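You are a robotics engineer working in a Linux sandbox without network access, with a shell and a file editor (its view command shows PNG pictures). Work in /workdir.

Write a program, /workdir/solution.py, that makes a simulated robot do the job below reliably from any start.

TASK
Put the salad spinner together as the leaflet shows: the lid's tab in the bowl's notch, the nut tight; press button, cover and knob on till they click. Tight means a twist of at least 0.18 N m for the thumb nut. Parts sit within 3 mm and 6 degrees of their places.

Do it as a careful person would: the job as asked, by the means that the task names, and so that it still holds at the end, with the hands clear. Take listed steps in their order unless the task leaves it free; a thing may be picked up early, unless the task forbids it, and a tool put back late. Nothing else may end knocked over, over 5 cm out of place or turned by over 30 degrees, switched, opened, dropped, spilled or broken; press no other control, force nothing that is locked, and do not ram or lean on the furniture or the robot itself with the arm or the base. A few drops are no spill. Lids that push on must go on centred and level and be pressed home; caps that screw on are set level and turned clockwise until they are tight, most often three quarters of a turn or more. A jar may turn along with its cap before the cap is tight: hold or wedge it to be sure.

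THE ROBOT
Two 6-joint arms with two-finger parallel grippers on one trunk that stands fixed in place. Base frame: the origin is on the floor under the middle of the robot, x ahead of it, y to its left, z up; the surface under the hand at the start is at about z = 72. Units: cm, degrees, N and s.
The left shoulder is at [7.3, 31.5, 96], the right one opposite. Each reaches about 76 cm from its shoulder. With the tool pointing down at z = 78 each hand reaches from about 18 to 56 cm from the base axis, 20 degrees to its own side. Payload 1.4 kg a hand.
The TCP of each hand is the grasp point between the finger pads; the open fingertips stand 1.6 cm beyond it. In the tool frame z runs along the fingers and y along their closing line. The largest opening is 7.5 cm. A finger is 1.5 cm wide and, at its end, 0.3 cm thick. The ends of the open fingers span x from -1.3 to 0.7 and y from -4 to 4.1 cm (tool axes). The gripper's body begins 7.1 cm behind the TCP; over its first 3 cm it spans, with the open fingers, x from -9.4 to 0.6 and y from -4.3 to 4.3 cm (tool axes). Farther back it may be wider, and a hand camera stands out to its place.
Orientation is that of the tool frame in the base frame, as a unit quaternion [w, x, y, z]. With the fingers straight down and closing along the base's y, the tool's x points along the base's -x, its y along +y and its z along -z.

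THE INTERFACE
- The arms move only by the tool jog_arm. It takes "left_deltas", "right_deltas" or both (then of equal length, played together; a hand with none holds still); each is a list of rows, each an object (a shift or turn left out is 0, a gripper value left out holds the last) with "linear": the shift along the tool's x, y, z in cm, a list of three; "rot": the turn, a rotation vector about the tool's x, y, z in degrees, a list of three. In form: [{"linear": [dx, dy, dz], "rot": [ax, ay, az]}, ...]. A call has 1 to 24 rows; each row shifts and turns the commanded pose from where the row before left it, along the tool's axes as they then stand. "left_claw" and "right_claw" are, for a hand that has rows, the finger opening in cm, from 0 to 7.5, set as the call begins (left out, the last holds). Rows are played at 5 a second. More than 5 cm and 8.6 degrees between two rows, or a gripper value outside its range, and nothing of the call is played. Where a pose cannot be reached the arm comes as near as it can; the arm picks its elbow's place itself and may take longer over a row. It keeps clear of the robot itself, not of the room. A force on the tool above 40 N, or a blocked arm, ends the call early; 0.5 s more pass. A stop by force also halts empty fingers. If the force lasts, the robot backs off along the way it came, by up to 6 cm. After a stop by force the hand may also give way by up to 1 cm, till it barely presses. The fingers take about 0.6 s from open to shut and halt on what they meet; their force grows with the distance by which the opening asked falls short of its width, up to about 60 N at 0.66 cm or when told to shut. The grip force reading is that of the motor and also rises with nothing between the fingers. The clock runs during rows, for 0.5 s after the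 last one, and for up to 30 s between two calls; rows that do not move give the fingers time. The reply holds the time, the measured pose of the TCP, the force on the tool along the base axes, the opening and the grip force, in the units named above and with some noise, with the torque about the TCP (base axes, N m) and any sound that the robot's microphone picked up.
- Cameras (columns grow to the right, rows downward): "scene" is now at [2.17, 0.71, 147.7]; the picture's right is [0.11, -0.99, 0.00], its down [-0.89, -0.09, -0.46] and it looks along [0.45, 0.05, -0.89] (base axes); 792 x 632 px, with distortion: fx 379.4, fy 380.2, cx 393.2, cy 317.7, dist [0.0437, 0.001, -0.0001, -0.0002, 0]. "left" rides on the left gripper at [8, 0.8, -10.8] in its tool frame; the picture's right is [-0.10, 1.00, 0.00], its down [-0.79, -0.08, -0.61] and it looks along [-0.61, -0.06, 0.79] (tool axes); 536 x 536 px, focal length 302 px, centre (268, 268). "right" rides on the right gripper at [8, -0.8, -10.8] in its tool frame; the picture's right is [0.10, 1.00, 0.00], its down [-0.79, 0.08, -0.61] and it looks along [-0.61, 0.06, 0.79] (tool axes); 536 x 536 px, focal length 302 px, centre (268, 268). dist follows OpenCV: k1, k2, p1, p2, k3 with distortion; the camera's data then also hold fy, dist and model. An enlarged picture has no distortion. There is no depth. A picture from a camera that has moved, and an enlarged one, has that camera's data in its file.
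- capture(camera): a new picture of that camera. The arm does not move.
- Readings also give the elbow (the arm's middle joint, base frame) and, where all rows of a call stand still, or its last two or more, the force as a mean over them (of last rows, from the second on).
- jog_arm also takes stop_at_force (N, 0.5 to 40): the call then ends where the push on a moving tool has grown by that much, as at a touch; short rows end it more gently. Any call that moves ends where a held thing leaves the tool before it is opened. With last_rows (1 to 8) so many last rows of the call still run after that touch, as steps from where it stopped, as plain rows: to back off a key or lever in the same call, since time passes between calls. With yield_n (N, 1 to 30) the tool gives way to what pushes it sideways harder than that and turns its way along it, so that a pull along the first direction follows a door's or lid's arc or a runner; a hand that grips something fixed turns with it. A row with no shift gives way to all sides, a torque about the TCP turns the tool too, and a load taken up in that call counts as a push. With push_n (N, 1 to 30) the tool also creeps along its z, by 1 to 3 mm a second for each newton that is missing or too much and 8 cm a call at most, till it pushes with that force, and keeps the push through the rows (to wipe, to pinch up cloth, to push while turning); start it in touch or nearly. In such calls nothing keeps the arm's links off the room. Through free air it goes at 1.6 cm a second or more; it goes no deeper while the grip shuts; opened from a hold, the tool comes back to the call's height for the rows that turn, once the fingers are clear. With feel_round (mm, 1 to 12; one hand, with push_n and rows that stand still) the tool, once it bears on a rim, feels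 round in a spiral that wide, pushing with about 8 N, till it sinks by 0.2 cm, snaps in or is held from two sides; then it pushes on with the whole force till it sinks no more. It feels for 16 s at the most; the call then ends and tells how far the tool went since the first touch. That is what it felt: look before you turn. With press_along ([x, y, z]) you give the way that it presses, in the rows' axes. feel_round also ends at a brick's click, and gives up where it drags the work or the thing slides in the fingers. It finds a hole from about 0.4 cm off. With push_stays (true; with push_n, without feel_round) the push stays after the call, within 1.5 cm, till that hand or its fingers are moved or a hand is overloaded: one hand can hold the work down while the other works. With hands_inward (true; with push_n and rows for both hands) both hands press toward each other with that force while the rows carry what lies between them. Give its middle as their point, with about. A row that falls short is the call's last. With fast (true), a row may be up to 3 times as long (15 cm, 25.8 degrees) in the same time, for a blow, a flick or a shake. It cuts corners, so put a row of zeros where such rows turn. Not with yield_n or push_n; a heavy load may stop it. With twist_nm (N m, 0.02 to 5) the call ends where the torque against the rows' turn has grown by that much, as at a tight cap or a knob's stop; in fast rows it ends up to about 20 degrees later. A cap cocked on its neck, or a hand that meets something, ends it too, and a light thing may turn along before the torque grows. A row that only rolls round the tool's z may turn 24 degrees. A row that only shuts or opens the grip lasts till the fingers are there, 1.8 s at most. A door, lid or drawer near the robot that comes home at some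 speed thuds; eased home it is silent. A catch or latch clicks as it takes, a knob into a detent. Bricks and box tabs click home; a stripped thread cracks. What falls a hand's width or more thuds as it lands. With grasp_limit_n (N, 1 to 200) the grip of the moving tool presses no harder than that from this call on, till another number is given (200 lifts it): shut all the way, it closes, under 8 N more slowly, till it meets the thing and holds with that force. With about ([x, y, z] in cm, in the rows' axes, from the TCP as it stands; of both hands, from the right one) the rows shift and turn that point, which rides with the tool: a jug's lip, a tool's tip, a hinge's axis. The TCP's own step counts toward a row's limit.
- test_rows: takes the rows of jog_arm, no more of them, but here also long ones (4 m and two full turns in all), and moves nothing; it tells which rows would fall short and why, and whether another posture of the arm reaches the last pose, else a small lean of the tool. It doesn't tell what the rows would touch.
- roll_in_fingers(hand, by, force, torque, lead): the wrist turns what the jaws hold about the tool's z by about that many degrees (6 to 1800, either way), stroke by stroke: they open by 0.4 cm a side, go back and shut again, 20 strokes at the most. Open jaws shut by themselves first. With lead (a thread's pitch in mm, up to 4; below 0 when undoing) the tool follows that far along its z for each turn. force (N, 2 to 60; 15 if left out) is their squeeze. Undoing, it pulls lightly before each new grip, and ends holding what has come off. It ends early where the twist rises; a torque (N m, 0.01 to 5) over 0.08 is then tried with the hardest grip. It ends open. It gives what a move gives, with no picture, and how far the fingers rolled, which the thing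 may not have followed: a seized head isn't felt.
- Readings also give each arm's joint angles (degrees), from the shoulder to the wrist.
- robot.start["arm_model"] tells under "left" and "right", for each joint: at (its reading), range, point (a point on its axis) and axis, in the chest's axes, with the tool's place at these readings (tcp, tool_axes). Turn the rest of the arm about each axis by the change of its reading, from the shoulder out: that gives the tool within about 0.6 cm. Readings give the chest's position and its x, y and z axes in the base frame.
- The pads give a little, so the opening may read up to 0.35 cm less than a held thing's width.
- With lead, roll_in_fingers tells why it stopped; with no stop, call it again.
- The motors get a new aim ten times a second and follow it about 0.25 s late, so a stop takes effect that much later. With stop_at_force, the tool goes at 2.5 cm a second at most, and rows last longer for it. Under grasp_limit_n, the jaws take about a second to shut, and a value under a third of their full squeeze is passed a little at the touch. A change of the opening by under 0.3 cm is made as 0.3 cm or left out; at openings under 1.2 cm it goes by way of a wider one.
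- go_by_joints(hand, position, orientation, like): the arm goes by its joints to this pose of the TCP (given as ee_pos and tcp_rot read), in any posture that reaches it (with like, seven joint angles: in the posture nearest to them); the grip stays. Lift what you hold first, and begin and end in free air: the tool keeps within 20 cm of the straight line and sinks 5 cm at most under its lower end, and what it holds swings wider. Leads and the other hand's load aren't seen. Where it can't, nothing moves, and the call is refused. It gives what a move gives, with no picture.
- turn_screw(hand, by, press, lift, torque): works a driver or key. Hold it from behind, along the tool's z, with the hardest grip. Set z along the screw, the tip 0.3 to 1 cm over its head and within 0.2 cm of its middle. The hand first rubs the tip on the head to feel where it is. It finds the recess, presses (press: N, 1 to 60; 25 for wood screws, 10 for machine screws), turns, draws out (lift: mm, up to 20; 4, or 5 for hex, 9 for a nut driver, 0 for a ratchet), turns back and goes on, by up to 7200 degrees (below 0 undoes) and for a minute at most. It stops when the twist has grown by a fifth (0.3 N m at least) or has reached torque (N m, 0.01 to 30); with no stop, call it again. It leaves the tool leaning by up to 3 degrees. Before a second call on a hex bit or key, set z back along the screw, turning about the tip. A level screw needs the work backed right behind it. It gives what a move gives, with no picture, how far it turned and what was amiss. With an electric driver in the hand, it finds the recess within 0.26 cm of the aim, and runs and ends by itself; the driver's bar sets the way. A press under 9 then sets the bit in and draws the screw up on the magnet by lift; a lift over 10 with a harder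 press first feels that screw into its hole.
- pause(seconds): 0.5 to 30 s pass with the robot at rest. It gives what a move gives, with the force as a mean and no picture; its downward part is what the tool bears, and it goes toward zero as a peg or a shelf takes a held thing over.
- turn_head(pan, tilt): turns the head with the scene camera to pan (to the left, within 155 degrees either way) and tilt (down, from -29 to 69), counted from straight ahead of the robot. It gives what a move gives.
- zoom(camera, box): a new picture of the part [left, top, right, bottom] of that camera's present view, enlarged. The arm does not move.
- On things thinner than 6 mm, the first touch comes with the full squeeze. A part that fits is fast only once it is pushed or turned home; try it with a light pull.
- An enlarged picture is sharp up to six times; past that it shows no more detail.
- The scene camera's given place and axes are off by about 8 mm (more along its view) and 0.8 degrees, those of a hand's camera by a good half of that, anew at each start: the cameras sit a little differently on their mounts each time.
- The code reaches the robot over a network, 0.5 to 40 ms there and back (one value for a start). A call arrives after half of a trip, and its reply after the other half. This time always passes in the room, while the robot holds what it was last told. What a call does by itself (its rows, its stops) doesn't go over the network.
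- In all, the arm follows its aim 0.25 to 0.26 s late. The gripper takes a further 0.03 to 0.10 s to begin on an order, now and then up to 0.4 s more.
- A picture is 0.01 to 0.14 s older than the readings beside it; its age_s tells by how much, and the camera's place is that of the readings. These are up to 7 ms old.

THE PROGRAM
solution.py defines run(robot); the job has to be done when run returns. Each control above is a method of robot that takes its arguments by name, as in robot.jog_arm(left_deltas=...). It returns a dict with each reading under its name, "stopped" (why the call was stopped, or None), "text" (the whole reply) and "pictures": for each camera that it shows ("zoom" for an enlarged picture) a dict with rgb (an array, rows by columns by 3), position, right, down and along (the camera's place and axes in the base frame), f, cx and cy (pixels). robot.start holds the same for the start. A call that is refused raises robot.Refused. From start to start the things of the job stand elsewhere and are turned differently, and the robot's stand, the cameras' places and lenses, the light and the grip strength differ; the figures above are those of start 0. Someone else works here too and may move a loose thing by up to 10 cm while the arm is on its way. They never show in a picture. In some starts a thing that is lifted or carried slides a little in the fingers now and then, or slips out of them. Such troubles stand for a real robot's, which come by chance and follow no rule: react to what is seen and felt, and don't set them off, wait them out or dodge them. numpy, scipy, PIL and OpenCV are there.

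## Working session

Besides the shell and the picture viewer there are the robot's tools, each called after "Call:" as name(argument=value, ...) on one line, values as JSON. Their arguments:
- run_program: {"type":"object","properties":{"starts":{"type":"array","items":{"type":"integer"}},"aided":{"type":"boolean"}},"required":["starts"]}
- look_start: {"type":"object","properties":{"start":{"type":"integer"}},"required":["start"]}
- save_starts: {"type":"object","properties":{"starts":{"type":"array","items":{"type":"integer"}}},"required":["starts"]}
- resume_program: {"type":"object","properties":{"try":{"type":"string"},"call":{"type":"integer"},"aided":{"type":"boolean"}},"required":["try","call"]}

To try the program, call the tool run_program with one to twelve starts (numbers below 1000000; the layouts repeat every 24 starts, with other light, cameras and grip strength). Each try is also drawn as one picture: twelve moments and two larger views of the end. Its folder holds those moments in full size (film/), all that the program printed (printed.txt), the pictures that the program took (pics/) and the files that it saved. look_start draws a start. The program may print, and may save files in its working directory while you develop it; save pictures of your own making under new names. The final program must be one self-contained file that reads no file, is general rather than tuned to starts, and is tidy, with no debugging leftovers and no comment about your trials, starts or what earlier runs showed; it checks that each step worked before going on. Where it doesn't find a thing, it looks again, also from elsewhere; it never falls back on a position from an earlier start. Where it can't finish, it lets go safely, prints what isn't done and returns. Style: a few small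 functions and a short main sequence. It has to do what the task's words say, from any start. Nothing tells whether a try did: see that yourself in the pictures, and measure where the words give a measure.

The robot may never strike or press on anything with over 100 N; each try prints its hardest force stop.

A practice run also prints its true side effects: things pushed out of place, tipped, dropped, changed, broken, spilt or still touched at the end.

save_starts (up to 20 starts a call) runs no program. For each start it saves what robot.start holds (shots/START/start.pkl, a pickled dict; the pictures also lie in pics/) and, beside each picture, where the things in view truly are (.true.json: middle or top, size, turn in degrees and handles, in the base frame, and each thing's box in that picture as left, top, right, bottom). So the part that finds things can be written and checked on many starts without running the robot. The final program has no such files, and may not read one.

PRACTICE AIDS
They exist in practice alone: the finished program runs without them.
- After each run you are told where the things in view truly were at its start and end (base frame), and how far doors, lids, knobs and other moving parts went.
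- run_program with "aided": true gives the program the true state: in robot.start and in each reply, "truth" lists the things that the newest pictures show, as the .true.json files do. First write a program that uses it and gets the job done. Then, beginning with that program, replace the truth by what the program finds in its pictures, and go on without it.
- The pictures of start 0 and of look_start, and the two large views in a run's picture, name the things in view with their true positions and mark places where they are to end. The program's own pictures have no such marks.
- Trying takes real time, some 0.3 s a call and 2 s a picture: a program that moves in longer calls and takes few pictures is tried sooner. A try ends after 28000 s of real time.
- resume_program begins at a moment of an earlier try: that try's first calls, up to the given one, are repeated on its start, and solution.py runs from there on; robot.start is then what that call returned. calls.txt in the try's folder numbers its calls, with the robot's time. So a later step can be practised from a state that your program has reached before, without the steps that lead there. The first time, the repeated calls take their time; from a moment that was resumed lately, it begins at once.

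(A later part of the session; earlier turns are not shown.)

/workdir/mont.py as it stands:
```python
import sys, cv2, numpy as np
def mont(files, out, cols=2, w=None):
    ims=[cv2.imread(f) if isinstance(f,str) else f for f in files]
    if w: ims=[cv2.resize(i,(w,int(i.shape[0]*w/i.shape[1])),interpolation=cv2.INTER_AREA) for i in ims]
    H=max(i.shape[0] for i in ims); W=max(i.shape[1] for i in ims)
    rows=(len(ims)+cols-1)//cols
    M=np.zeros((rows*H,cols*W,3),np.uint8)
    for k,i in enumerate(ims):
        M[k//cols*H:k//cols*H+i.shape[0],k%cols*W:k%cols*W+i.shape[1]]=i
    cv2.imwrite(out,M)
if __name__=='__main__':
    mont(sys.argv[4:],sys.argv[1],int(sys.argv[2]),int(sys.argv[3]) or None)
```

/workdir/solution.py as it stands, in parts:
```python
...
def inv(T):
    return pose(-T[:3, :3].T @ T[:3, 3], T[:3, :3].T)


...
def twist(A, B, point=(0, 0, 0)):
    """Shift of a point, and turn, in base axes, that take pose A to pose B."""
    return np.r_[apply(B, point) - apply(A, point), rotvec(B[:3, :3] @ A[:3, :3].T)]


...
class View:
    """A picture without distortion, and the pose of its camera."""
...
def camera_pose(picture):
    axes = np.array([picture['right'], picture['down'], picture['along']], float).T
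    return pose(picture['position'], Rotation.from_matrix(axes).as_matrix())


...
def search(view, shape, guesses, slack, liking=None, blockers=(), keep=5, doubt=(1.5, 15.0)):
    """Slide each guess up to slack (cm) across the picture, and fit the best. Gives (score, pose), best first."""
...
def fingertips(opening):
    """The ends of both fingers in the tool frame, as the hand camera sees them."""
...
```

View /workdir/v/a.png

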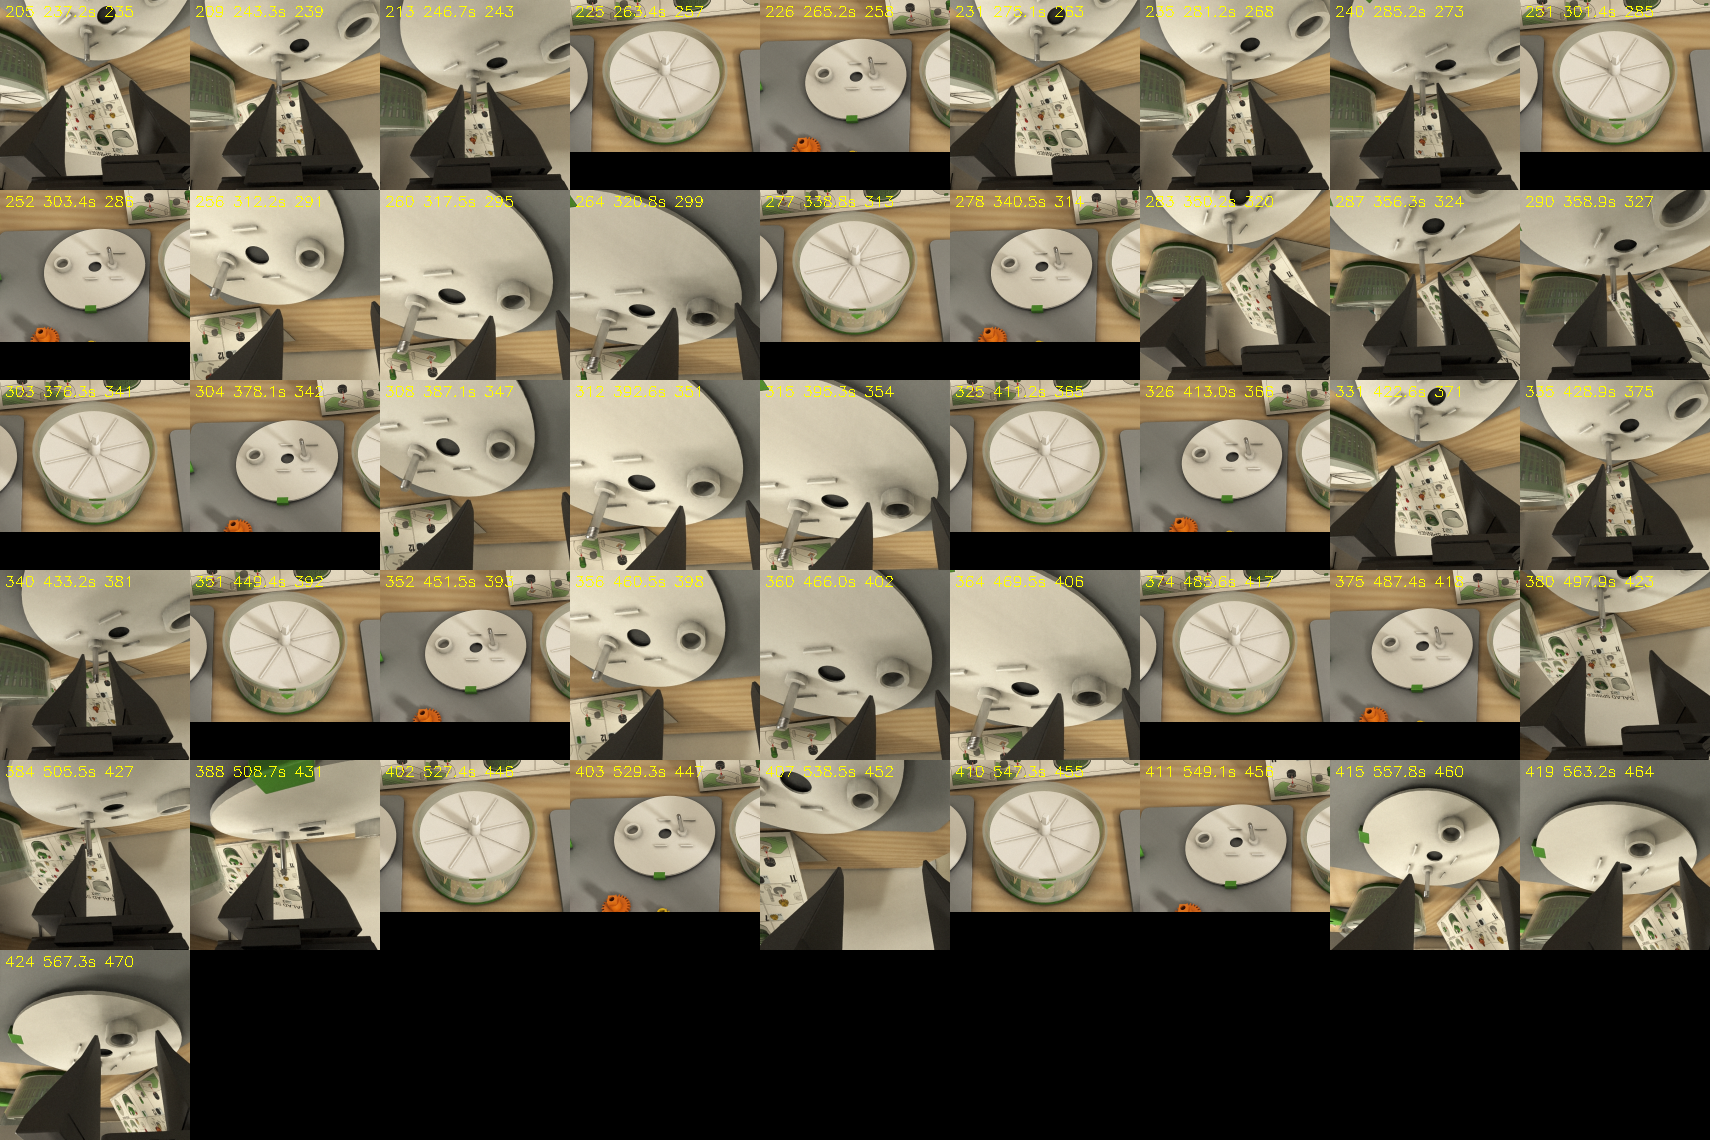

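```bash
cd /workdir && cat src/vis.py | sed -n 1,232p; grep -n "fingertips" -A8 src/models.py | head -30; cat pc.py
```

```text
# ---------------------------------------------------------------- shapes and edge fitting

class Shape:
    """Solids given as capped lofts (rings x points x 3, bottom up, anticlockwise), with their edges."""

    def __init__(self, *lofts):
        self.lofts = lofts
        ends, normals, triangles = [], [], []
        for loft in lofts:
            caps = loft[[0, -1]].mean(1, keepdims=True).repeat(loft.shape[1], axis=1)
            a = np.concatenate([caps[:1], loft, caps[1:]])
            b = np.roll(a, -1, axis=1)
            n = unit(np.cross(b[1:] - a[:-1], a[1:] - b[:-1]))
            ends += [np.stack([a[1:-1], b[1:-1]], 2), np.stack([a[1:-2], a[2:-1]], 2)]
            normals += [np.stack([n[:-1], n[1:]], 2), np.stack([np.roll(n, 1, axis=1), n], 2)[1:-1]]
            triangles += [np.stack([a[1:-1], b[1:-1], b[2:]], 2), np.stack([a[:-2], b[1:-1], a[1:-1]], 2)]
        self.ends = np.concatenate([e.reshape(-1, 2, 3) for e in ends])
        self.normals = np.concatenate([n.reshape(-1, 2, 3) for n in normals])
        self.triangles = np.concatenate([t.reshape(-1, 3, 3) for t in triangles])
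        self.sharp = (self.normals[:, 0] * self.normals[:, 1]).sum(1) < 0.82
        self.points = np.concatenate([loft.reshape(-1, 3) for loft in lofts])
        self.middle = (self.points.min(0) + self.points.max(0)) / 2
        self.radius = np.linalg.norm(self.points - self.middle, axis=1).max()


def loft(*rings, at=(0, 0)):
    """Rings are pairs of a flat outline and its height."""
    return np.array([np.c_[np.add(outline, at), np.full(len(outline), z)] for outline, z in rings])


def circle(radius, n=40):
    a = np.arange(n) * 2 * np.pi / n
    return np.reshape(radius, (-1, 1)) * np.c_[np.cos(a), np.sin(a)]


def lathe(*profile, at=(0, 0), n=40):
    return loft(*[(circle(r, n), z) for r, z in profile], at=at)


def prism(outline, bottom, top, at=(0, 0)):
    return loft((outline, bottom), (outline, top), at=at)


def oblong(length, width, corner=0.0):
    signs = np.array([[1, 1], [-1, 1], [-1, -1], [1, -1]])
    centres = signs * [length / 2 - corner, width / 2 - corner]
    if not corner:
        return centres
    arcs = circle(corner, 24)
    return np.concatenate([c + np.roll(arcs, -6 * k, axis=0)[:7] for k, c in enumerate(centres)])


def cog(teeth, flank, phase=0.0):
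    """Outline of a gear; the flank lists (radius, half width) from root to tip."""
    half = [(r, np.arcsin(w / r)) for r, w in flank]
    tooth = np.array([(r, -a) for r, a in half] + half[::-1])
    a = (np.arange(teeth)[:, None] * 2 * np.pi / teeth + tooth[:, 1] + np.radians(phase)).ravel()
    return np.tile(tooth[:, 0], teeth)[:, None] * np.c_[np.cos(a), np.sin(a)]


class View:
    """A picture without distortion, and the pose of its camera."""

    def __init__(self, picture, camera=None):
        self.rgb = np.ascontiguousarray(picture['rgb'])
        self.f, self.centre = picture['f'], np.array([picture['cx'], picture['cy']]) - 0.5
        self.size = np.array(self.rgb.shape[1::-1])
        self.camera = camera_pose(picture) if camera is None else camera
        self.eye = self.camera[:3, 3]
        self.smooth = cv2.GaussianBlur(self.rgb.astype(np.float32), (0, 0), 0.8)

    def moved(self, T):
        self.camera = T @ self.camera
        self.eye = self.camera[:3, 3]
        return self

    def without_detail(self):
        plain = copy.copy(self)
        plain.smooth = cv2.GaussianBlur(cv2.medianBlur(self.rgb, 15).astype(np.float32), (0, 0), 0.8)
        return plain

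    def project(self, points):
        p = (points - self.eye) @ self.camera[:3, :3]
        depth = np.maximum(p[..., 2], 0.5)
        return p[..., :2] / depth[..., None] * self.f + self.centre, depth

    def seen_at(self, point, z):
        """Where the line of sight to the point comes to this height."""
        ray = unit(point - self.eye)
        return self.eye + ray * (z - self.eye[2]) / min(ray[2], -0.02)

    def sample(self, pixels):
        xy = pixels.astype(np.float32)
        return cv2.remap(self.smooth, xy[..., 0], xy[..., 1], cv2.INTER_LINEAR, borderMode=cv2.BORDER_REPLICATE)


def camera_pose(picture):
    axes = np.array([picture['right'], picture['down'], picture['along']], float).T
    return pose(picture['position'], Rotation.from_matrix(axes).as_matrix())


def cross2(a, b):
    return a[..., 0] * b[..., 1] - a[..., 1] * b[..., 0]


def hidden(view, points, triangles):
    """Which points lie behind any of the triangles."""
    uv, depth = view.project(points)
    corners, depths = view.project(triangles)
    area = cross2(corners[:, 1] - corners[:, 0], corners[:, 2] - corners[:, 0])
    corners, depths, area = corners[area < -1e-6], depths[area < -1e-6], area[area < -1e-6]
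    low, high = corners.min(1), corners.max(1)
    u, v = uv[:, :1], uv[:, 1:]
    i, j = np.nonzero((u >= low[:, 0]) & (u <= high[:, 0]) & (v >= low[:, 1]) & (v <= high[:, 1]))
    d = corners[j] - uv[i, None]
    share = cross2(d[:, [1, 2, 0]], d[:, [2, 0, 1]]) / area[j, None]
    covered = (share >= 0).all(1) & ((share / depths[j]).sum(1) * (depth[i] - 0.02) > 1)
    return np.bincount(i[covered], minlength=len(points)) > 0


def outline(view, shape, T, blockers=(), count=700):
    """Points of the shape's creases and contours that the view shows, and their directions."""
    eye = apply(inv(T), view.eye)
    facing = (shape.normals * (eye - shape.ends[:, :1])).sum(2) > 0
    edges = np.nonzero((facing[:, 0] != facing[:, 1]) | (shape.sharp & facing.any(1)))[0]
    uv = view.project(apply(T, shape.ends[edges]))[0]
    near = ((uv.max(1) > 0) & (uv.min(1) < view.size)).all(1)
    length = np.minimum(np.linalg.norm(uv[:, 1] - uv[:, 0], axis=1), 400) * near + 1e-9
    total = np.cumsum(length)
    steps = np.arange(0.5, count) * total[-1] / count
    k = np.searchsorted(total, steps)
    edges, share = edges[k], (total[k] - steps) / length[k]
    along = shape.ends[edges, 1] - shape.ends[edges, 0]
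    points = shape.ends[edges, 0] + along * share[:, None]
    lifted = apply(T, points + 0.012 * unit(shape.normals[edges].sum(1)))
    uv = view.project(lifted)[0]
    seen = ((uv > 3) & (uv < view.size - 4)).all(1)
    for body, place in [*blockers, (shape, T)]:
        seen[seen] = ~hidden(view, lifted[seen], apply(place, body.triangles))
    return points[seen], unit(along[seen])


def edge_offsets(view, points, along, reach):
    """For each point: the edge's normal in the picture, the way to the likeliest edge, its clarity."""
    uv = view.project(points)[0]
    tangent = unit(view.project(points + 0.01 * along)[0] - uv)
    normal = tangent[:, ::-1] * [1, -1]
    step = max(0.7, reach / 10)
    way = np.arange(-int(2.5 * reach / step) - 3, int(2.5 * reach / step) + 4) * step
    line = uv[:, None] + way[:, None] * normal[:, None]
    sides = [view.sample(line + k * (1.5 + step) * tangent[:, None]) for k in (-1, 0, 1)]
    colour = sum(sides) / 3
    rise = np.linalg.norm(colour[:, 2:] - colour[:, :-2], axis=2) / (2 * step) ** 0.6
    slant = np.linalg.norm(sides[2] - sides[0], axis=2)[:, 2:-2] / (2 * step) ** 0.6
    before, peak, after = rise[:, :-2], rise[:, 1:-1], rise[:, 2:]
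    contrast = np.maximum(peak - 0.4 * slant, 0) / (1.2 + 0.012 * colour[:, 2:-2].mean(2))
    clarity = contrast ** 2 / (contrast ** 2 + 1) * ((peak > before) & (peak >= after))
    way = way[2:-2] + 0.5 * step * (after - before) / np.maximum(2 * peak - before - after, 1e-6)
    best = np.argmax(clarity * np.exp(-0.5 * (way / reach) ** 2), axis=1)
    rows = np.arange(len(uv))
    return normal, np.where(clarity[rows, best] > 0, way[rows, best], 0), clarity[rows, best]


def pixel_slopes(view, points, normal, pivot):
    """How far the points move along their normals for a shift, and a turn about the pivot."""
    p = (points - view.eye) @ view.camera[:3, :3]
    g = np.c_[normal, -(normal * p[:, :2]).sum(1) / p[:, 2]] * (view.f / p[:, 2:]) @ view.camera[:3, :3].T
    return np.c_[g, np.cross(points - pivot, g) * np.radians(1)]


def fit(view, shape, T, blockers=(), reach=(12, 6, 3, 1.5), doubt=(1.0, 10.0), count=700):
    """Draw the pose onto the picture's edges. Gives the share of edges that match, and the pose.

    The doubt (cm and degrees, or one for each base axis) tells how far the first pose may be off."""
    stiffness = np.repeat(1 / np.square(doubt), 6 // len(doubt))
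    gone, score = np.zeros(6), 0.0
    for span in reach:
        local, along = outline(view, shape, T, blockers, count)
        if len(local) < 12:
            return 0.0, T
        for _ in range(3):
            points, pivot = apply(T, local), apply(T, shape.middle)
            normal, way, clarity = edge_offsets(view, points, along @ T[:3, :3].T, span)
            slopes, step = pixel_slopes(view, points, normal, pivot), np.zeros(6)
            for scale in (span, 0.6 * span, 0.35 * span):
                weight = clarity / (1 + ((way - slopes @ step) / scale) ** 2) ** 2 / (2 * span) ** 2
                step = np.linalg.solve(slopes.T @ (slopes * weight[:, None]) + np.diag(stiffness),
                                       slopes.T @ (weight * way) - stiffness * gone)
            T, gone = nudged(T, step, pivot), gone + step
        score = np.mean(clarity * np.exp(-0.5 * ((way - slopes @ step) / (0.6 * span)) ** 2))
    return float(score), T


def edge_maps(view, shrink, liking=None):
    """Clarity of edges in a shrunken picture, one spread map for each of eight directions."""
    small = cv2.resize(view.smooth, None, fx=1 / shrink, fy=1 / shrink, interpolation=cv2.INTER_AREA)
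    gx, gy = cv2.Sobel(small, -1, 1, 0) / 4, cv2.Sobel(small, -1, 0, 1) / 4
    xx, yy, xy = (gx * gx).sum(2), (gy * gy).sum(2), (gx * gy).sum(2)
    clarity = (xx + yy) / (xx + yy + (3 + 0.08 * small.mean(2)) ** 2)
    if liking is not None:
        clarity *= 0.5 + 0.5 * cv2.dilate(cv2.resize(liking.astype(np.float32), small.shape[1::-1]), np.ones((3, 3)))
    angle = np.arctan2(2 * xy, xx - yy)
    maps = [clarity * np.maximum(np.cos(angle - k * np.pi / 4), 0) ** 2 for k in range(8)]
    return np.array([cv2.GaussianBlur(cv2.dilate(m.astype(np.float32), np.ones((3, 3))), (0, 0), 1.0) for m in maps])


def search(view, shape, guesses, slack, liking=None, blockers=(), keep=5, doubt=(1.5, 15.0)):
    """Slide each guess up to slack (cm) across the picture, and fit the best. Gives (score, pose), best first."""
    depth = view.project(apply(guesses[0], shape.middle))[1]
    shrink = max(1.5, shape.radius * view.f / depth / 30)
    span = int(slack * view.f / depth / shrink) + 1
    maps = np.pad(edge_maps(view, shrink, liking), ((0, 0), (span, span + 2), (span, span + 2)))
    windows = np.lib.stride_tricks.sliding_window_view(maps, (2 * span + 1, 2 * span + 1), axis=(1, 2))
    found = []
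    for T in guesses:
        local, along = outline(view, shape, T, blockers, 160)
        if len(local) < 10:
            continue
        points = apply(T, local)
        uv = view.project(points)[0]
        way = view.project(points + 0.01 * along @ T[:3, :3].T)[0] - uv
        direction = np.round(np.arctan2(way[:, 0], -way[:, 1]) * 8 / np.pi).astype(int) % 8
        u, v = (uv / shrink).astype(int).T
        scores = windows[direction, v, u].mean(0)
        down, right = np.array(np.unravel_index(scores.argmax(), scores.shape)) - span
        found.append((scores.max(), pose(view.camera[:3, :2] @ [right, down] * shrink * depth / view.f) @ T))
    found.sort(key=first, reverse=True)
    reach = np.geomspace(2.5 * shrink, 1.8, 4)
    fits = [fit(view, shape, T, blockers, reach, doubt, 350) for T in [T for _, T in found[:keep]] + guesses[:1]]
    return sorted(fits, key=first, reverse=True)
12:def fingertips(opening):
13-    """The ends of both fingers in the tool frame, as the hand camera sees them."""
14-    one = FINGER[1:] + [0, opening / 2, 0]
15-    shape = Shape(one, one[:, ::-1] * [1, -1, 1])
16-    root = (shape.ends[:, :, 2] < -2.9).all(1)
17-    shape.normals[root], shape.sharp[root] = 0, False
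18-    return shape
19-
20-
"""python pc.py RUNDIR from to [cols] [size]: montage of the program's pictures between two calls"""
import sys,os,cv2,numpy as np
from mont import mont
d=sys.argv[1]; a,b=int(sys.argv[2]),int(sys.argv[3]); cols=int(sys.argv[4]) if len(sys.argv)>4 else 5; size=int(sys.argv[5]) if len(sys.argv)>5 else 320
calls=[l.split() for l in open(d+'/calls.txt')]
z=[c for c in calls if c[3] in('zoom',)]
fs=sorted([f for f in os.listdir(d+'/pics') if f.endswith('zoom.png')],key=lambda f:int(f.split('_')[0]))
print(len(z),len(fs))
ims=[]
for c,f in zip(z,fs):
    if a<=int(c[0])<=b:
        i=cv2.imread(d+'/pics/'+f); i=cv2.resize(i,None,fx=size/i.shape[1],fy=size/i.shape[1],interpolation=cv2.INTER_AREA)
        i=cv2.copyMakeBorder(i,0,size-i.shape[0],0,0,0)
        cv2.putText(i,f'{c[0]} {c[1]}s {f[:-9]}',(4,16),0,0.5,(0,255,255),1); ims.append(i)
mont(ims,'/workdir/v/a.png',cols); print(len(ims))
```

```bash
cd /workdir && python pc.py runs/080_start251 36 85 7 230; cat runs/080_start251/pics/000_left.json; ls runs/080_start251/pics | tr '\n' ' ' | cut -c1-100
```

```text
121 121
18
{"position": [23.63, 11.12, 107.43], "right": [0.1105, 0.9938, -0.0135], "down": [0.7861, -0.0791, 0.6131], "along": [0.6083, -0.0783, -0.7899], "f": 302.0, "cx": 268.0, "cy": 268.0, "age_s": 0.13}000_left.json 000_left.png 000_right.json 000_right.png 000_scene.json 000_scene.png 007_scene.json 
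```

View /workdir/v/a.png

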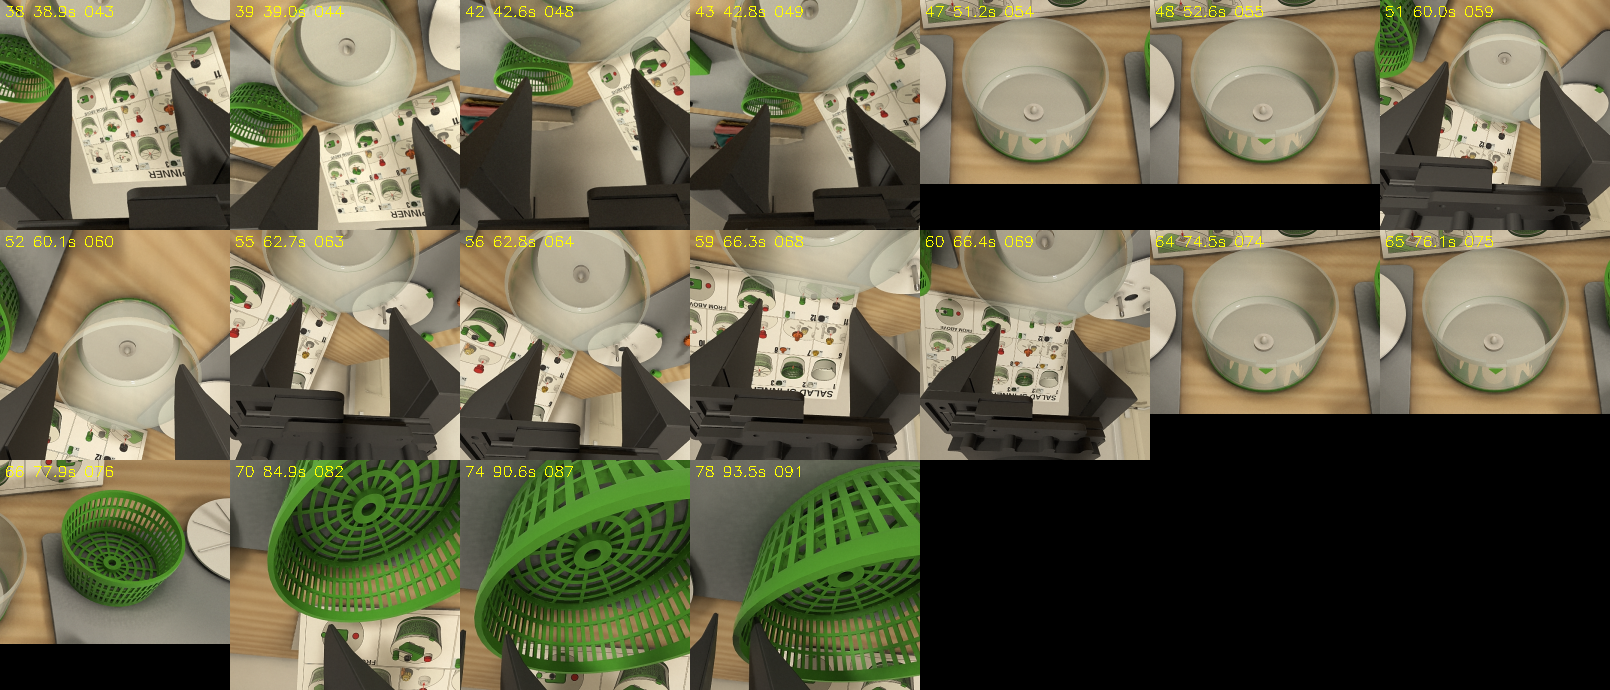

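```bash
cd /workdir && cat > lensck.py <<'E'
import sys,os,json,cv2,numpy as np,importlib.util
from multiprocessing import Pool
spec=importlib.util.spec_from_file_location('S',sys.argv[1]); S=importlib.util.module_from_spec(spec); spec.loader.exec_module(S)
np.set_printoptions(precision=2,suppress=True,linewidth=200)
def nominal(s):
    return S.camera_pose(dict(position=[8,0.8*s,-10.8],right=[-0.10*s,1,0],down=[-0.79,-0.08*s,-0.61],along=[-0.61,-0.06*s,0.79]))
def pics(d):
    calls=[l.split() for l in open(d+'/calls.txt')]
    z=[c for c in calls if c[3]=='zoom']
    fs=sorted([f for f in os.listdir(d+'/pics') if f.endswith('zoom.png')],key=lambda f:int(f.split('_')[0]))
    out=[]
    for c,f in zip(z,fs):
        j=json.load(open(d+'/pics/'+f[:-4]+'.json'))
        if j['position'][2]<130:
            j['rgb']=cv2.imread(d+'/pics/'+f)[...,::-1]; out.append((int(c[0]),j))
            if len(out)==12: break
    return out
def one(d):
    p=pics(d); txt=[]; tips=S.fingertips(7.5)
    for side,s,k0 in (('left',1,0),('right',-1,6)):
        lens=nominal(s); best=(0,lens); line=''
        for k in (0,2,4):
            view=S.View(p[k0+k][1],lens)
            score,T=S.search(view,tips,[np.eye(4)],1.5,doubt=(0.5,0.3))[0]
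            new=S.inv(T)@lens
            best=max(best,(score,new),key=S.first); lens=best[1]
            line+=' | %.2f %s'%(score,S.twist(np.eye(4),nominal(s)@S.inv(new)))
        txt.append('%s %s%s'%(d[-3:],side[0],line))
    return '\n'.join(txt)
if __name__=='__main__':
    with Pool(4) as P:
        for t in P.map(one,sys.argv[2:]): print(t)
E
nproc; time python lensck.py solution.py runs/080_start2{41,42,43,44,45,46,47,48,49,50,51,52}
```

```text
2
241 l | 0.84 [-0.03 -0.02 -0.09 -0.17  0.02  0.15] | 0.87 [-0.02 -0.02 -0.09 -0.21  0.08  0.19] | 0.85 [-0.03 -0.01 -0.1  -0.24  0.11  0.24]
241 r | 0.88 [-0.38 -0.75  0.35  0.04  0.02  0.01] | 0.88 [-0.38 -0.75  0.36  0.08  0.02  0.  ] | 0.88 [-0.38 -0.75  0.35  0.08  0.03 -0.02]
242 l | 0.83 [ 0.32 -0.05 -0.32 -0.06  0.01  0.11] | 0.90 [ 0.33 -0.05 -0.35 -0.04  0.02  0.15] | 0.87 [ 0.32 -0.05 -0.34 -0.01  0.01  0.2 ]
242 r | 0.81 [ 0.03 -0.25  0.24 -0.27 -0.02  0.19] | 0.86 [ 0.02 -0.24  0.25 -0.47  0.02  0.3 ] | 0.85 [ 0.02 -0.24  0.24 -0.56  0.04  0.27]
243 l | 0.84 [-0.06  0.04  0.09  0.08  0.03 -0.01] | 0.83 [-0.06  0.03  0.1   0.13  0.07 -0.02] | 0.82 [-0.06  0.04  0.08  0.14  0.07 -0.  ]
243 r | 0.88 [ 0.19 -0.19  0.72 -0.04  0.03  0.01] | 0.87 [ 0.2  -0.2   0.71 -0.03  0.07 -0.  ] | 0.88 [ 0.2  -0.2   0.72 -0.03  0.07 -0.01]
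244 l | 0.80 [ 0.52 -0.26 -0.09  0.27  0.02 -0.11] | 0.87 [ 0.52 -0.27 -0.1   0.39  0.03 -0.14] | 0.81 [ 0.52 -0.27 -0.09  0.48  0.05 -0.15]
244 r | 0.87 [ 0.33 -0.42  0.28  0.02  0.03 -0.02] | 0.87 [ 0.33 -0.42  0.26  0.07  0.04 -0.03] | 0.88 [ 0.33 -0.42  0.25  0.06  0.04 -0.06]
245 l | 0.82 [-0.09  0.48  0.51 -0.25  0.02  0.22] | 0.90 [-0.08  0.49  0.51 -0.44  0.02  0.37] | 0.87 [-0.08  0.5   0.52 -0.49  0.01  0.42]
245 r | 0.81 [ 0.14 -0.15 -0.57 -0.31  0.01  0.17] | 0.86 [ 0.15 -0.14 -0.59 -0.41 -0.    0.23] | 0.88 [ 0.15 -0.15 -0.59 -0.46 -0.02  0.22]
246 l | 0.85 [-0.34  0.19  0.06 -0.02 -0.02  0.03] | 0.87 [-0.33  0.18  0.05 -0.04 -0.04  0.01] | 0.85 [-0.33  0.19  0.05 -0.06 -0.06  0.02]
246 r | 0.86 [-0.39 -0.12  0.84 -0.01  0.02 -0.02] | 0.87 [-0.39 -0.12  0.86 -0.01  0.05 -0.05] | 0.86 [-0.39 -0.13  0.86 -0.04  0.06 -0.09]
247 l | 0.86 [-0.06 -0.07  0.42 -0.    0.05  0.02] | 0.90 [-0.06 -0.07  0.42  0.    0.09  0.04] | 0.81 [-0.05 -0.07  0.43  0.01  0.15  0.05]
247 r | 0.81 [ 0.39  0.49  0.05 -0.01  0.02 -0.07] | 0.86 [ 0.39  0.48  0.05 -0.02  0.05 -0.13] | 0.85 [ 0.4   0.48  0.05 -0.05  0.08 -0.17]
248 l | 0.81 [-0.07 -0.39 -0.07  0.1   0.02  0.03] | 0.86 [-0.07 -0.39 -0.07  0.16  0.04  0.09] | 0.81 [-0.07 -0.39 -0.07  0.21  0.07  0.14]
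248 r | 0.84 [ 0.13 -0.24  0.39  0.13  0.04 -0.14] | 0.86 [ 0.13 -0.25  0.39  0.19  0.07 -0.23] | 0.90 [ 0.13 -0.25  0.4   0.21  0.09 -0.26]
249 l | 0.86 [-0.33 -0.03  0.55 -0.19  0.    0.13] | 0.88 [-0.33 -0.03  0.55 -0.27  0.01  0.18] | 0.90 [-0.33 -0.02  0.55 -0.28 -0.    0.22]
249 r | 0.80 [ 0.48 -0.04 -0.25  0.2   0.03 -0.22] | 0.88 [ 0.48 -0.04 -0.26  0.29  0.07 -0.32] | 0.90 [ 0.48 -0.05 -0.26  0.32  0.09 -0.38]
250 l | 0.83 [-0.28 -0.15  0.36  0.13  0.01 -0.05] | 0.88 [-0.28 -0.15  0.36  0.21  0.07 -0.06] | 0.86 [-0.28 -0.15  0.35  0.27  0.13 -0.04]
250 r | 0.83 [-0.14  0.22  0.54 -0.08  0.05  0.04] | 0.85 [-0.14  0.22  0.54 -0.08  0.11  0.05] | 0.88 [-0.14  0.22  0.53 -0.11  0.14  0.03]
251 l | 0.50 [ 0.27 -0.25 -0.23  0.02  0.01  0.  ] | 0.50 [ 0.3  -0.24 -0.28  0.04 -0.    0.02] | 0.48 [ 0.42 -0.16 -0.47  0.04 -0.    0.04]
251 r | 0.83 [ 0.61 -0.03 -0.15 -0.09  0.06  0.07] | 0.86 [ 0.62 -0.03 -0.16 -0.12  0.12  0.09] | 0.85 [ 0.63 -0.03 -0.16 -0.12  0.19  0.09]
252 l | 0.66 [ 0.87 -0.47 -0.47  0.01  0.02 -0.02] | 0.83 [ 0.94 -0.5  -0.6   0.04  0.06 -0.08] | 0.79 [ 0.94 -0.5  -0.6   0.05  0.09 -0.1 ]
252 r | 0.86 [ 0.57  0.3   0.17 -0.06  0.04  0.01] | 0.87 [ 0.57  0.3   0.17 -0.1   0.09  0.01] | 0.88 [ 0.57  0.29  0.17 -0.14  0.13 -0.02]
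real	0m5.465s
user	0m9.790s
sys	0m0.293s
```

```bash
cd /workdir && sed -i 's/score,T=S.search(view,tips,\[np.eye(4)\],1.5,doubt=(0.5,0.3))\[0\]/score,T=S.search(view,tips,[S.pose(d*lens[:3,2]) for d in (0,-0.6,0.6,-1.2,1.2,-1.8,1.8)],1.5,doubt=(0.5,0.3))[0]/' lensck.py && time python lensck.py solution.py runs/080_start2{41,43,46,51,52} runs/077_start2{29,30,31}; grep -n "def match" -A22 src/survey.py; grep -n "def locate(" -A22 src/survey.py; grep -n "SURE\|LIKELY" src/survey.py
```

```text
241 l | 0.84 [-0.03 -0.02 -0.08 -0.17  0.03  0.15] | 0.87 [-0.02 -0.02 -0.09 -0.21  0.08  0.19] | 0.85 [-0.03 -0.01 -0.09 -0.24  0.13  0.24]
241 r | 0.88 [-0.38 -0.75  0.35  0.04  0.02  0.01] | 0.88 [-0.38 -0.75  0.36  0.08  0.03  0.  ] | 0.88 [-0.38 -0.75  0.35  0.08  0.02 -0.02]
243 l | 0.84 [-0.06  0.04  0.09  0.08  0.03 -0.01] | 0.84 [-0.06  0.03  0.09  0.14  0.07 -0.02] | 0.82 [-0.06  0.04  0.07  0.2   0.1  -0.01]
243 r | 0.88 [ 0.19 -0.19  0.72 -0.04  0.03  0.01] | 0.87 [ 0.2  -0.2   0.71 -0.03  0.07 -0.  ] | 0.88 [ 0.2  -0.2   0.72 -0.04  0.07 -0.01]
246 l | 0.86 [-0.34  0.19  0.06 -0.02 -0.01  0.03] | 0.87 [-0.33  0.18  0.05 -0.04 -0.03  0.01] | 0.85 [-0.33  0.19  0.05 -0.06 -0.05  0.02]
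246 r | 0.87 [-0.39 -0.12  0.86 -0.01  0.02 -0.03] | 0.87 [-0.39 -0.12  0.87 -0.02  0.06 -0.05] | 0.86 [-0.4  -0.13  0.87 -0.05  0.08 -0.1 ]
251 l | 0.85 [ 1.12  0.29 -1.67 -0.14  0.04  0.14] | 0.85 [ 1.12  0.29 -1.67 -0.14  0.07  0.19] | 0.81 [ 1.12  0.3  -1.69 -0.13  0.09  0.24]
251 r | 0.84 [ 0.62 -0.03 -0.16 -0.09  0.06  0.07] | 0.85 [ 0.62 -0.03 -0.17 -0.11  0.11  0.09] | 0.85 [ 0.63 -0.03 -0.17 -0.11  0.17  0.09]
252 l | 0.78 [ 0.94 -0.5  -0.6   0.07  0.03 -0.07] | 0.84 [ 0.94 -0.5  -0.61  0.09  0.06 -0.1 ] | 0.80 [ 0.95 -0.5  -0.62  0.09  0.09 -0.11]
252 r | 0.86 [ 0.57  0.3   0.17 -0.06  0.04  0.01] | 0.87 [ 0.57  0.3   0.16 -0.1   0.08  0.02] | 0.88 [ 0.57  0.3   0.17 -0.14  0.13 -0.01]
229 l | 0.84 [-0.04 -0.23  0.08 -0.07  0.05  0.09] | 0.84 [-0.04 -0.23  0.08 -0.08  0.07  0.11] | 0.84 [-0.03 -0.23  0.08 -0.09  0.07  0.12]
229 r | 0.86 [-0.3   0.46 -0.01 -0.09  0.02  0.  ] | 0.89 [-0.3   0.46 -0.   -0.15  0.05 -0.03] | 0.90 [-0.29  0.46 -0.01 -0.19  0.08 -0.06]
230 l | 0.82 [0.49 0.12 0.24 0.02 0.06 0.03] | 0.88 [0.49 0.12 0.24 0.01 0.1  0.05] | 0.83 [0.49 0.12 0.25 0.04 0.16 0.07]
230 r | 0.83 [ 0.17  0.15 -0.15 -0.11 -0.01  0.04] | 0.85 [ 0.18  0.15 -0.18 -0.15  0.    0.03] | 0.82 [ 0.19  0.14 -0.21 -0.2  -0.   -0.03]
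231 l | 0.81 [-0.11  0.02  0.34  0.22  0.02 -0.06] | 0.86 [-0.11  0.02  0.34  0.31  0.03 -0.05] | 0.81 [-0.11  0.02  0.36  0.37  0.05 -0.  ]
231 r | 0.84 [ 1.09 -0.14 -0.68 -0.11  0.03  0.07] | 0.86 [ 1.09 -0.14 -0.69 -0.12  0.05  0.08] | 0.89 [ 1.09 -0.14 -0.68 -0.14  0.06  0.07]
99:def match(view, part, guesses, slack, doubt, blockers=(), twins=True):
100-    """The best fit near any of the guesses, as (score, pose); edges and colour both count."""
101-    liking = None if part.big else likeness(view, part.colour)
102-    groups = filter(None, ([T for T in guesses if (tilt(T) < 40) == upright] for upright in (True, False)))
103-    fits = sum((search(view, part.shape, G, slack, liking, blockers, 5 if part.big else 10, doubt) for G in groups), [])
104-    if not fits:
105-        return 0.0, guesses[0]
106-    T = max(fits, key=lambda item: item[0] * overlap(view, part, item[1], liking, blockers) * part.odds(item[1]))[1]
107-    if part.name == 'bowl':
108-        T = mark_turn(view, T)
109-    score, T = polish(view, part.shape, T, blockers, doubt)
110-    if twins and part.name in TWINS:
111-        twins = [T @ turn(z=a) for a in TWINS[part.name]]
112-        score, T = max((fit(view, part.shape, P, blockers, (6, 3, 1.8), doubt, 1500) for P in twins), key=first)
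113-    score *= max(overlap(view, part, T, liking, blockers), 0.8)
114-    return min(score, LIKELY + 0.01) if part.refuted(T) else score, T
115-
116-
117-def mark_turn(view, T):
118-    """Turn the bowl's pose so that its mark lies on the green triangle under the notch, if that shows."""
119-    x, z = np.mgrid[-1.4:1.41:0.1, 6.5:8.6:0.25].reshape(2, -1)
120-    inside = np.clip(((z - 7.1) * 0.9 / 1.75 - abs(x)) / 0.3 + 0.5, 0, 1)
121-    spins, lifts = np.mgrid[-180:180:0.2, -0.75:0.8:0.25].reshape(2, -1, 1)
130:def locate(view, part, spot, attitudes, floors, doubt):
131-    """Fit the part, in one of the attitudes on one of the floors, to the patch of colour at the spot."""
132-    guesses = []
133-    for floor in floors:
134-        for attitude in attitudes:
135-            level = apply(resting(part, attitude, 0, 0, floor), part.shape.middle)[2]
136-            guesses.append(resting(part, attitude, *view.seen_at(spot, level)[:2], floor))
137-    return match(view, part, guesses, min(4.0, 0.8 + 0.7 * part.shape.radius), doubt)
138-
139-
140-def locate_fallen(view, part, spot):
141-    """Fit a big part that may have fallen on its side, on the table or into the bowl: roughly, then ever better."""
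142-    def telling(T):
143-        """A disc on edge would fit any line, and its plain underside any round thing."""
144-        return part.name == 'basket' or T[:3, 2] @ unit(view.eye - spot) > 0.45
145-
146-    attitudes = [turn(z=a) @ turn(y=angle) @ turn(z=-a) for angle in range(0, 106, 15)
147-                 for a in np.linspace(0, 360, int(24 * np.sin(np.radians(angle))) + 1, endpoint=False)]
148-    attitudes, plain = list(filter(telling, attitudes)), view.without_detail()
149-    rough = [locate(plain, part, spot, attitudes, [floor], (2, 15))[1] for floor in (72.5, 76, 79, 82)]
150-    best = max((match(view, part, [T], 1.5, (2, 15)) for T in rough), key=first)
151-    for _ in range(2):
152-        pivot = apply(best[1], part.shape.middle)
6:SURE, LIKELY = 0.68, 0.6
114:    return min(score, LIKELY + 0.01) if part.refuted(T) else score, T
real	0m8.429s
user	0m15.724s
sys	0m0.254s
```

```bash
cd /workdir && python - <<'E'
import cv2,os,numpy as np
from mont import mont
d='runs/080_start248/pics/'
ims=[cv2.imread(d+f+'_zoom.png') for f in ('845','848','856','863','887','901')]
ims=[cv2.copyMakeBorder(cv2.resize(i,None,fx=536/i.shape[1],fy=536/i.shape[1]),0,536-int(round(i.shape[0]*536/i.shape[1])),0,0,0) for i in ims]
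mont(ims,'/workdir/v/a.png',3)
E
sed -n 30,81p src/models.py
```

```text
    arc = circle(0.7, 24)
    half = np.concatenate([[5.9, 0.27] + arc[:7], [[1.4, 1.4]], [-0.7, 0.7] + arc[6:13]])
    return np.concatenate([half, half[::-1] * [1, -1]])


def mouth(outline, z, at=(0, 0)):
    """The mouth of a hole in a top face at this height, or at height 0 in the underside."""
    return prism(outline, *((z - 0.2, z) if z else (0, 0.2)), at=at)


AXLE, BOSS, PIN = (3.456, 0), (-6.0, 0), (5.5, 0)
SHAFT = [lathe((0.77, 0), (0.77, 2.45), (0.62, 2.6)), prism(oblong(0.79, 0.79), 2.6, 4.0)]
SHAPES = {
    'bowl': Shape(
        lathe((8.03, 0), (8.03, 0.37), (9.49, 9.93), (7.6, 1.8), (7.1, 0.9), (6.2, 0.45), (0.01, 0.4), n=72),
        lathe((1.4, 0.55), (1.4, 1.05)), lathe((0.5, 1.05), (0.5, 2.35), (0.1, 2.75), n=24),
        np.array([[[-0.9, y, 8.85], [0, y, 7.1], [0.9, y, 8.85]] for y in (-9.57, -9.6)])),
    'basket': Shape(
        lathe((7.06, 0), (8.25, 6.52), (8.45, 6.52), (8.45, 7.39), (7.99, 7.39), (7.99, 6.52), (6.7, 1.8), (6.3, 0.9),
              (5.5, 0.3), (0.01, 0.1), n=72),
        lathe((1.3, 0.3), (1.3, 1.08)), mouth(circle(0.56), 1.08)),
    'drive plate': Shape(
        lathe((8.45, -0.3), (8.45, 0), n=72), *SHAFT,
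        *[apply(turn(z=45 * k), prism(oblong(6.58, 0.16), 0, 0.13, at=(4.49, 0))) for k in range(8)]),
    'lid': Shape(
        lathe((9.7, -0.4), (9.7, 0), n=72), prism(circle(1.22), -0.2, 0), lathe((0.9, 0), (0.9, 0.85), at=AXLE),
        lathe((0.38, 0.85), (0.38, 5.38), (0.29, 5.48), at=AXLE, n=24),
        lathe((1.5, 0), (1.5, 1.4), at=BOSS), mouth(circle(1.2), 1.4, BOSS),
        *[prism(oblong(2.36, 0.2), 0, 0.32, at=(x, y)) for x in (-0.4, 4.23) for y in (-3.11, 3.11)],
        prism(oblong(2.0, 1.15), -0.8, 0, at=(0, -9.5))),
    'bush': Shape(
        lathe((1.03, 0), (1.15, 0.12), (1.15, 0.6)), lathe((1.6, 0.6), (1.6, 1.4)),
        mouth(circle(0.853), 1.4), mouth(circle(0.853), 0)),
    'small gear': Shape(
        prism(cog(12, [(0.88, 0.155), (1.12, 0.125), (1.323, 0.054)]), 0, 0.9), lathe((0.88, 0.9), (0.88, 1.7)),
        mouth(oblong(0.886, 0.886), 1.7), mouth(oblong(0.886, 0.886), 0)),
    'large gear': Shape(
        prism(cog(24, [(1.997, 0.154), (2.25, 0.124), (2.443, 0.053)], 7.5), 0, 0.9), lathe((1.02, 0.9), (1.02, 2.6)),
        prism(oblong(1.4, 1.4), 2.6, 3.5), mouth(circle(0.443, 24), 3.5), mouth(circle(0.443, 24), 0)),
    'button': Shape(
        lathe((0.85, 0), (1.0, 0.15), (1.0, 1.42)), lathe((1.4, 1.42), (1.4, 2.31), (0.7, 2.48), (0.01, 2.5))),
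    'cover': Shape(
        loft((oblong(8.7, 5.8, 1.13), 0), (oblong(8.7, 5.8, 1.13), 2.9), (oblong(8.1, 5.2, 0.83), 3.2)),
        mouth(circle(1.12), 3.2, (1.41, 0)), mouth(oblong(8.2, 5.3, 0.88), 0)),
    'crank': Shape(
        prism(crank_outline(), 0, 0.9), mouth(oblong(1.5, 1.5), 0.9), mouth(oblong(1.5, 1.5), 0),
        lathe((0.4, 0.9), (0.4, 2.48), (0.28, 2.6), at=PIN, n=24)),
    'nut': Shape(
        lathe((1.31, 0), (1.31, 1.2), (1.11, 1.5)), mouth(circle(0.53, 24), 0)),
    'knob': Shape(
        lathe((1.09, 0), (1.09, 1.8), (1.245, 2.6), (1.095, 3.1), (0.57, 3.3)), mouth(circle(0.55, 24), 0)),
}
```

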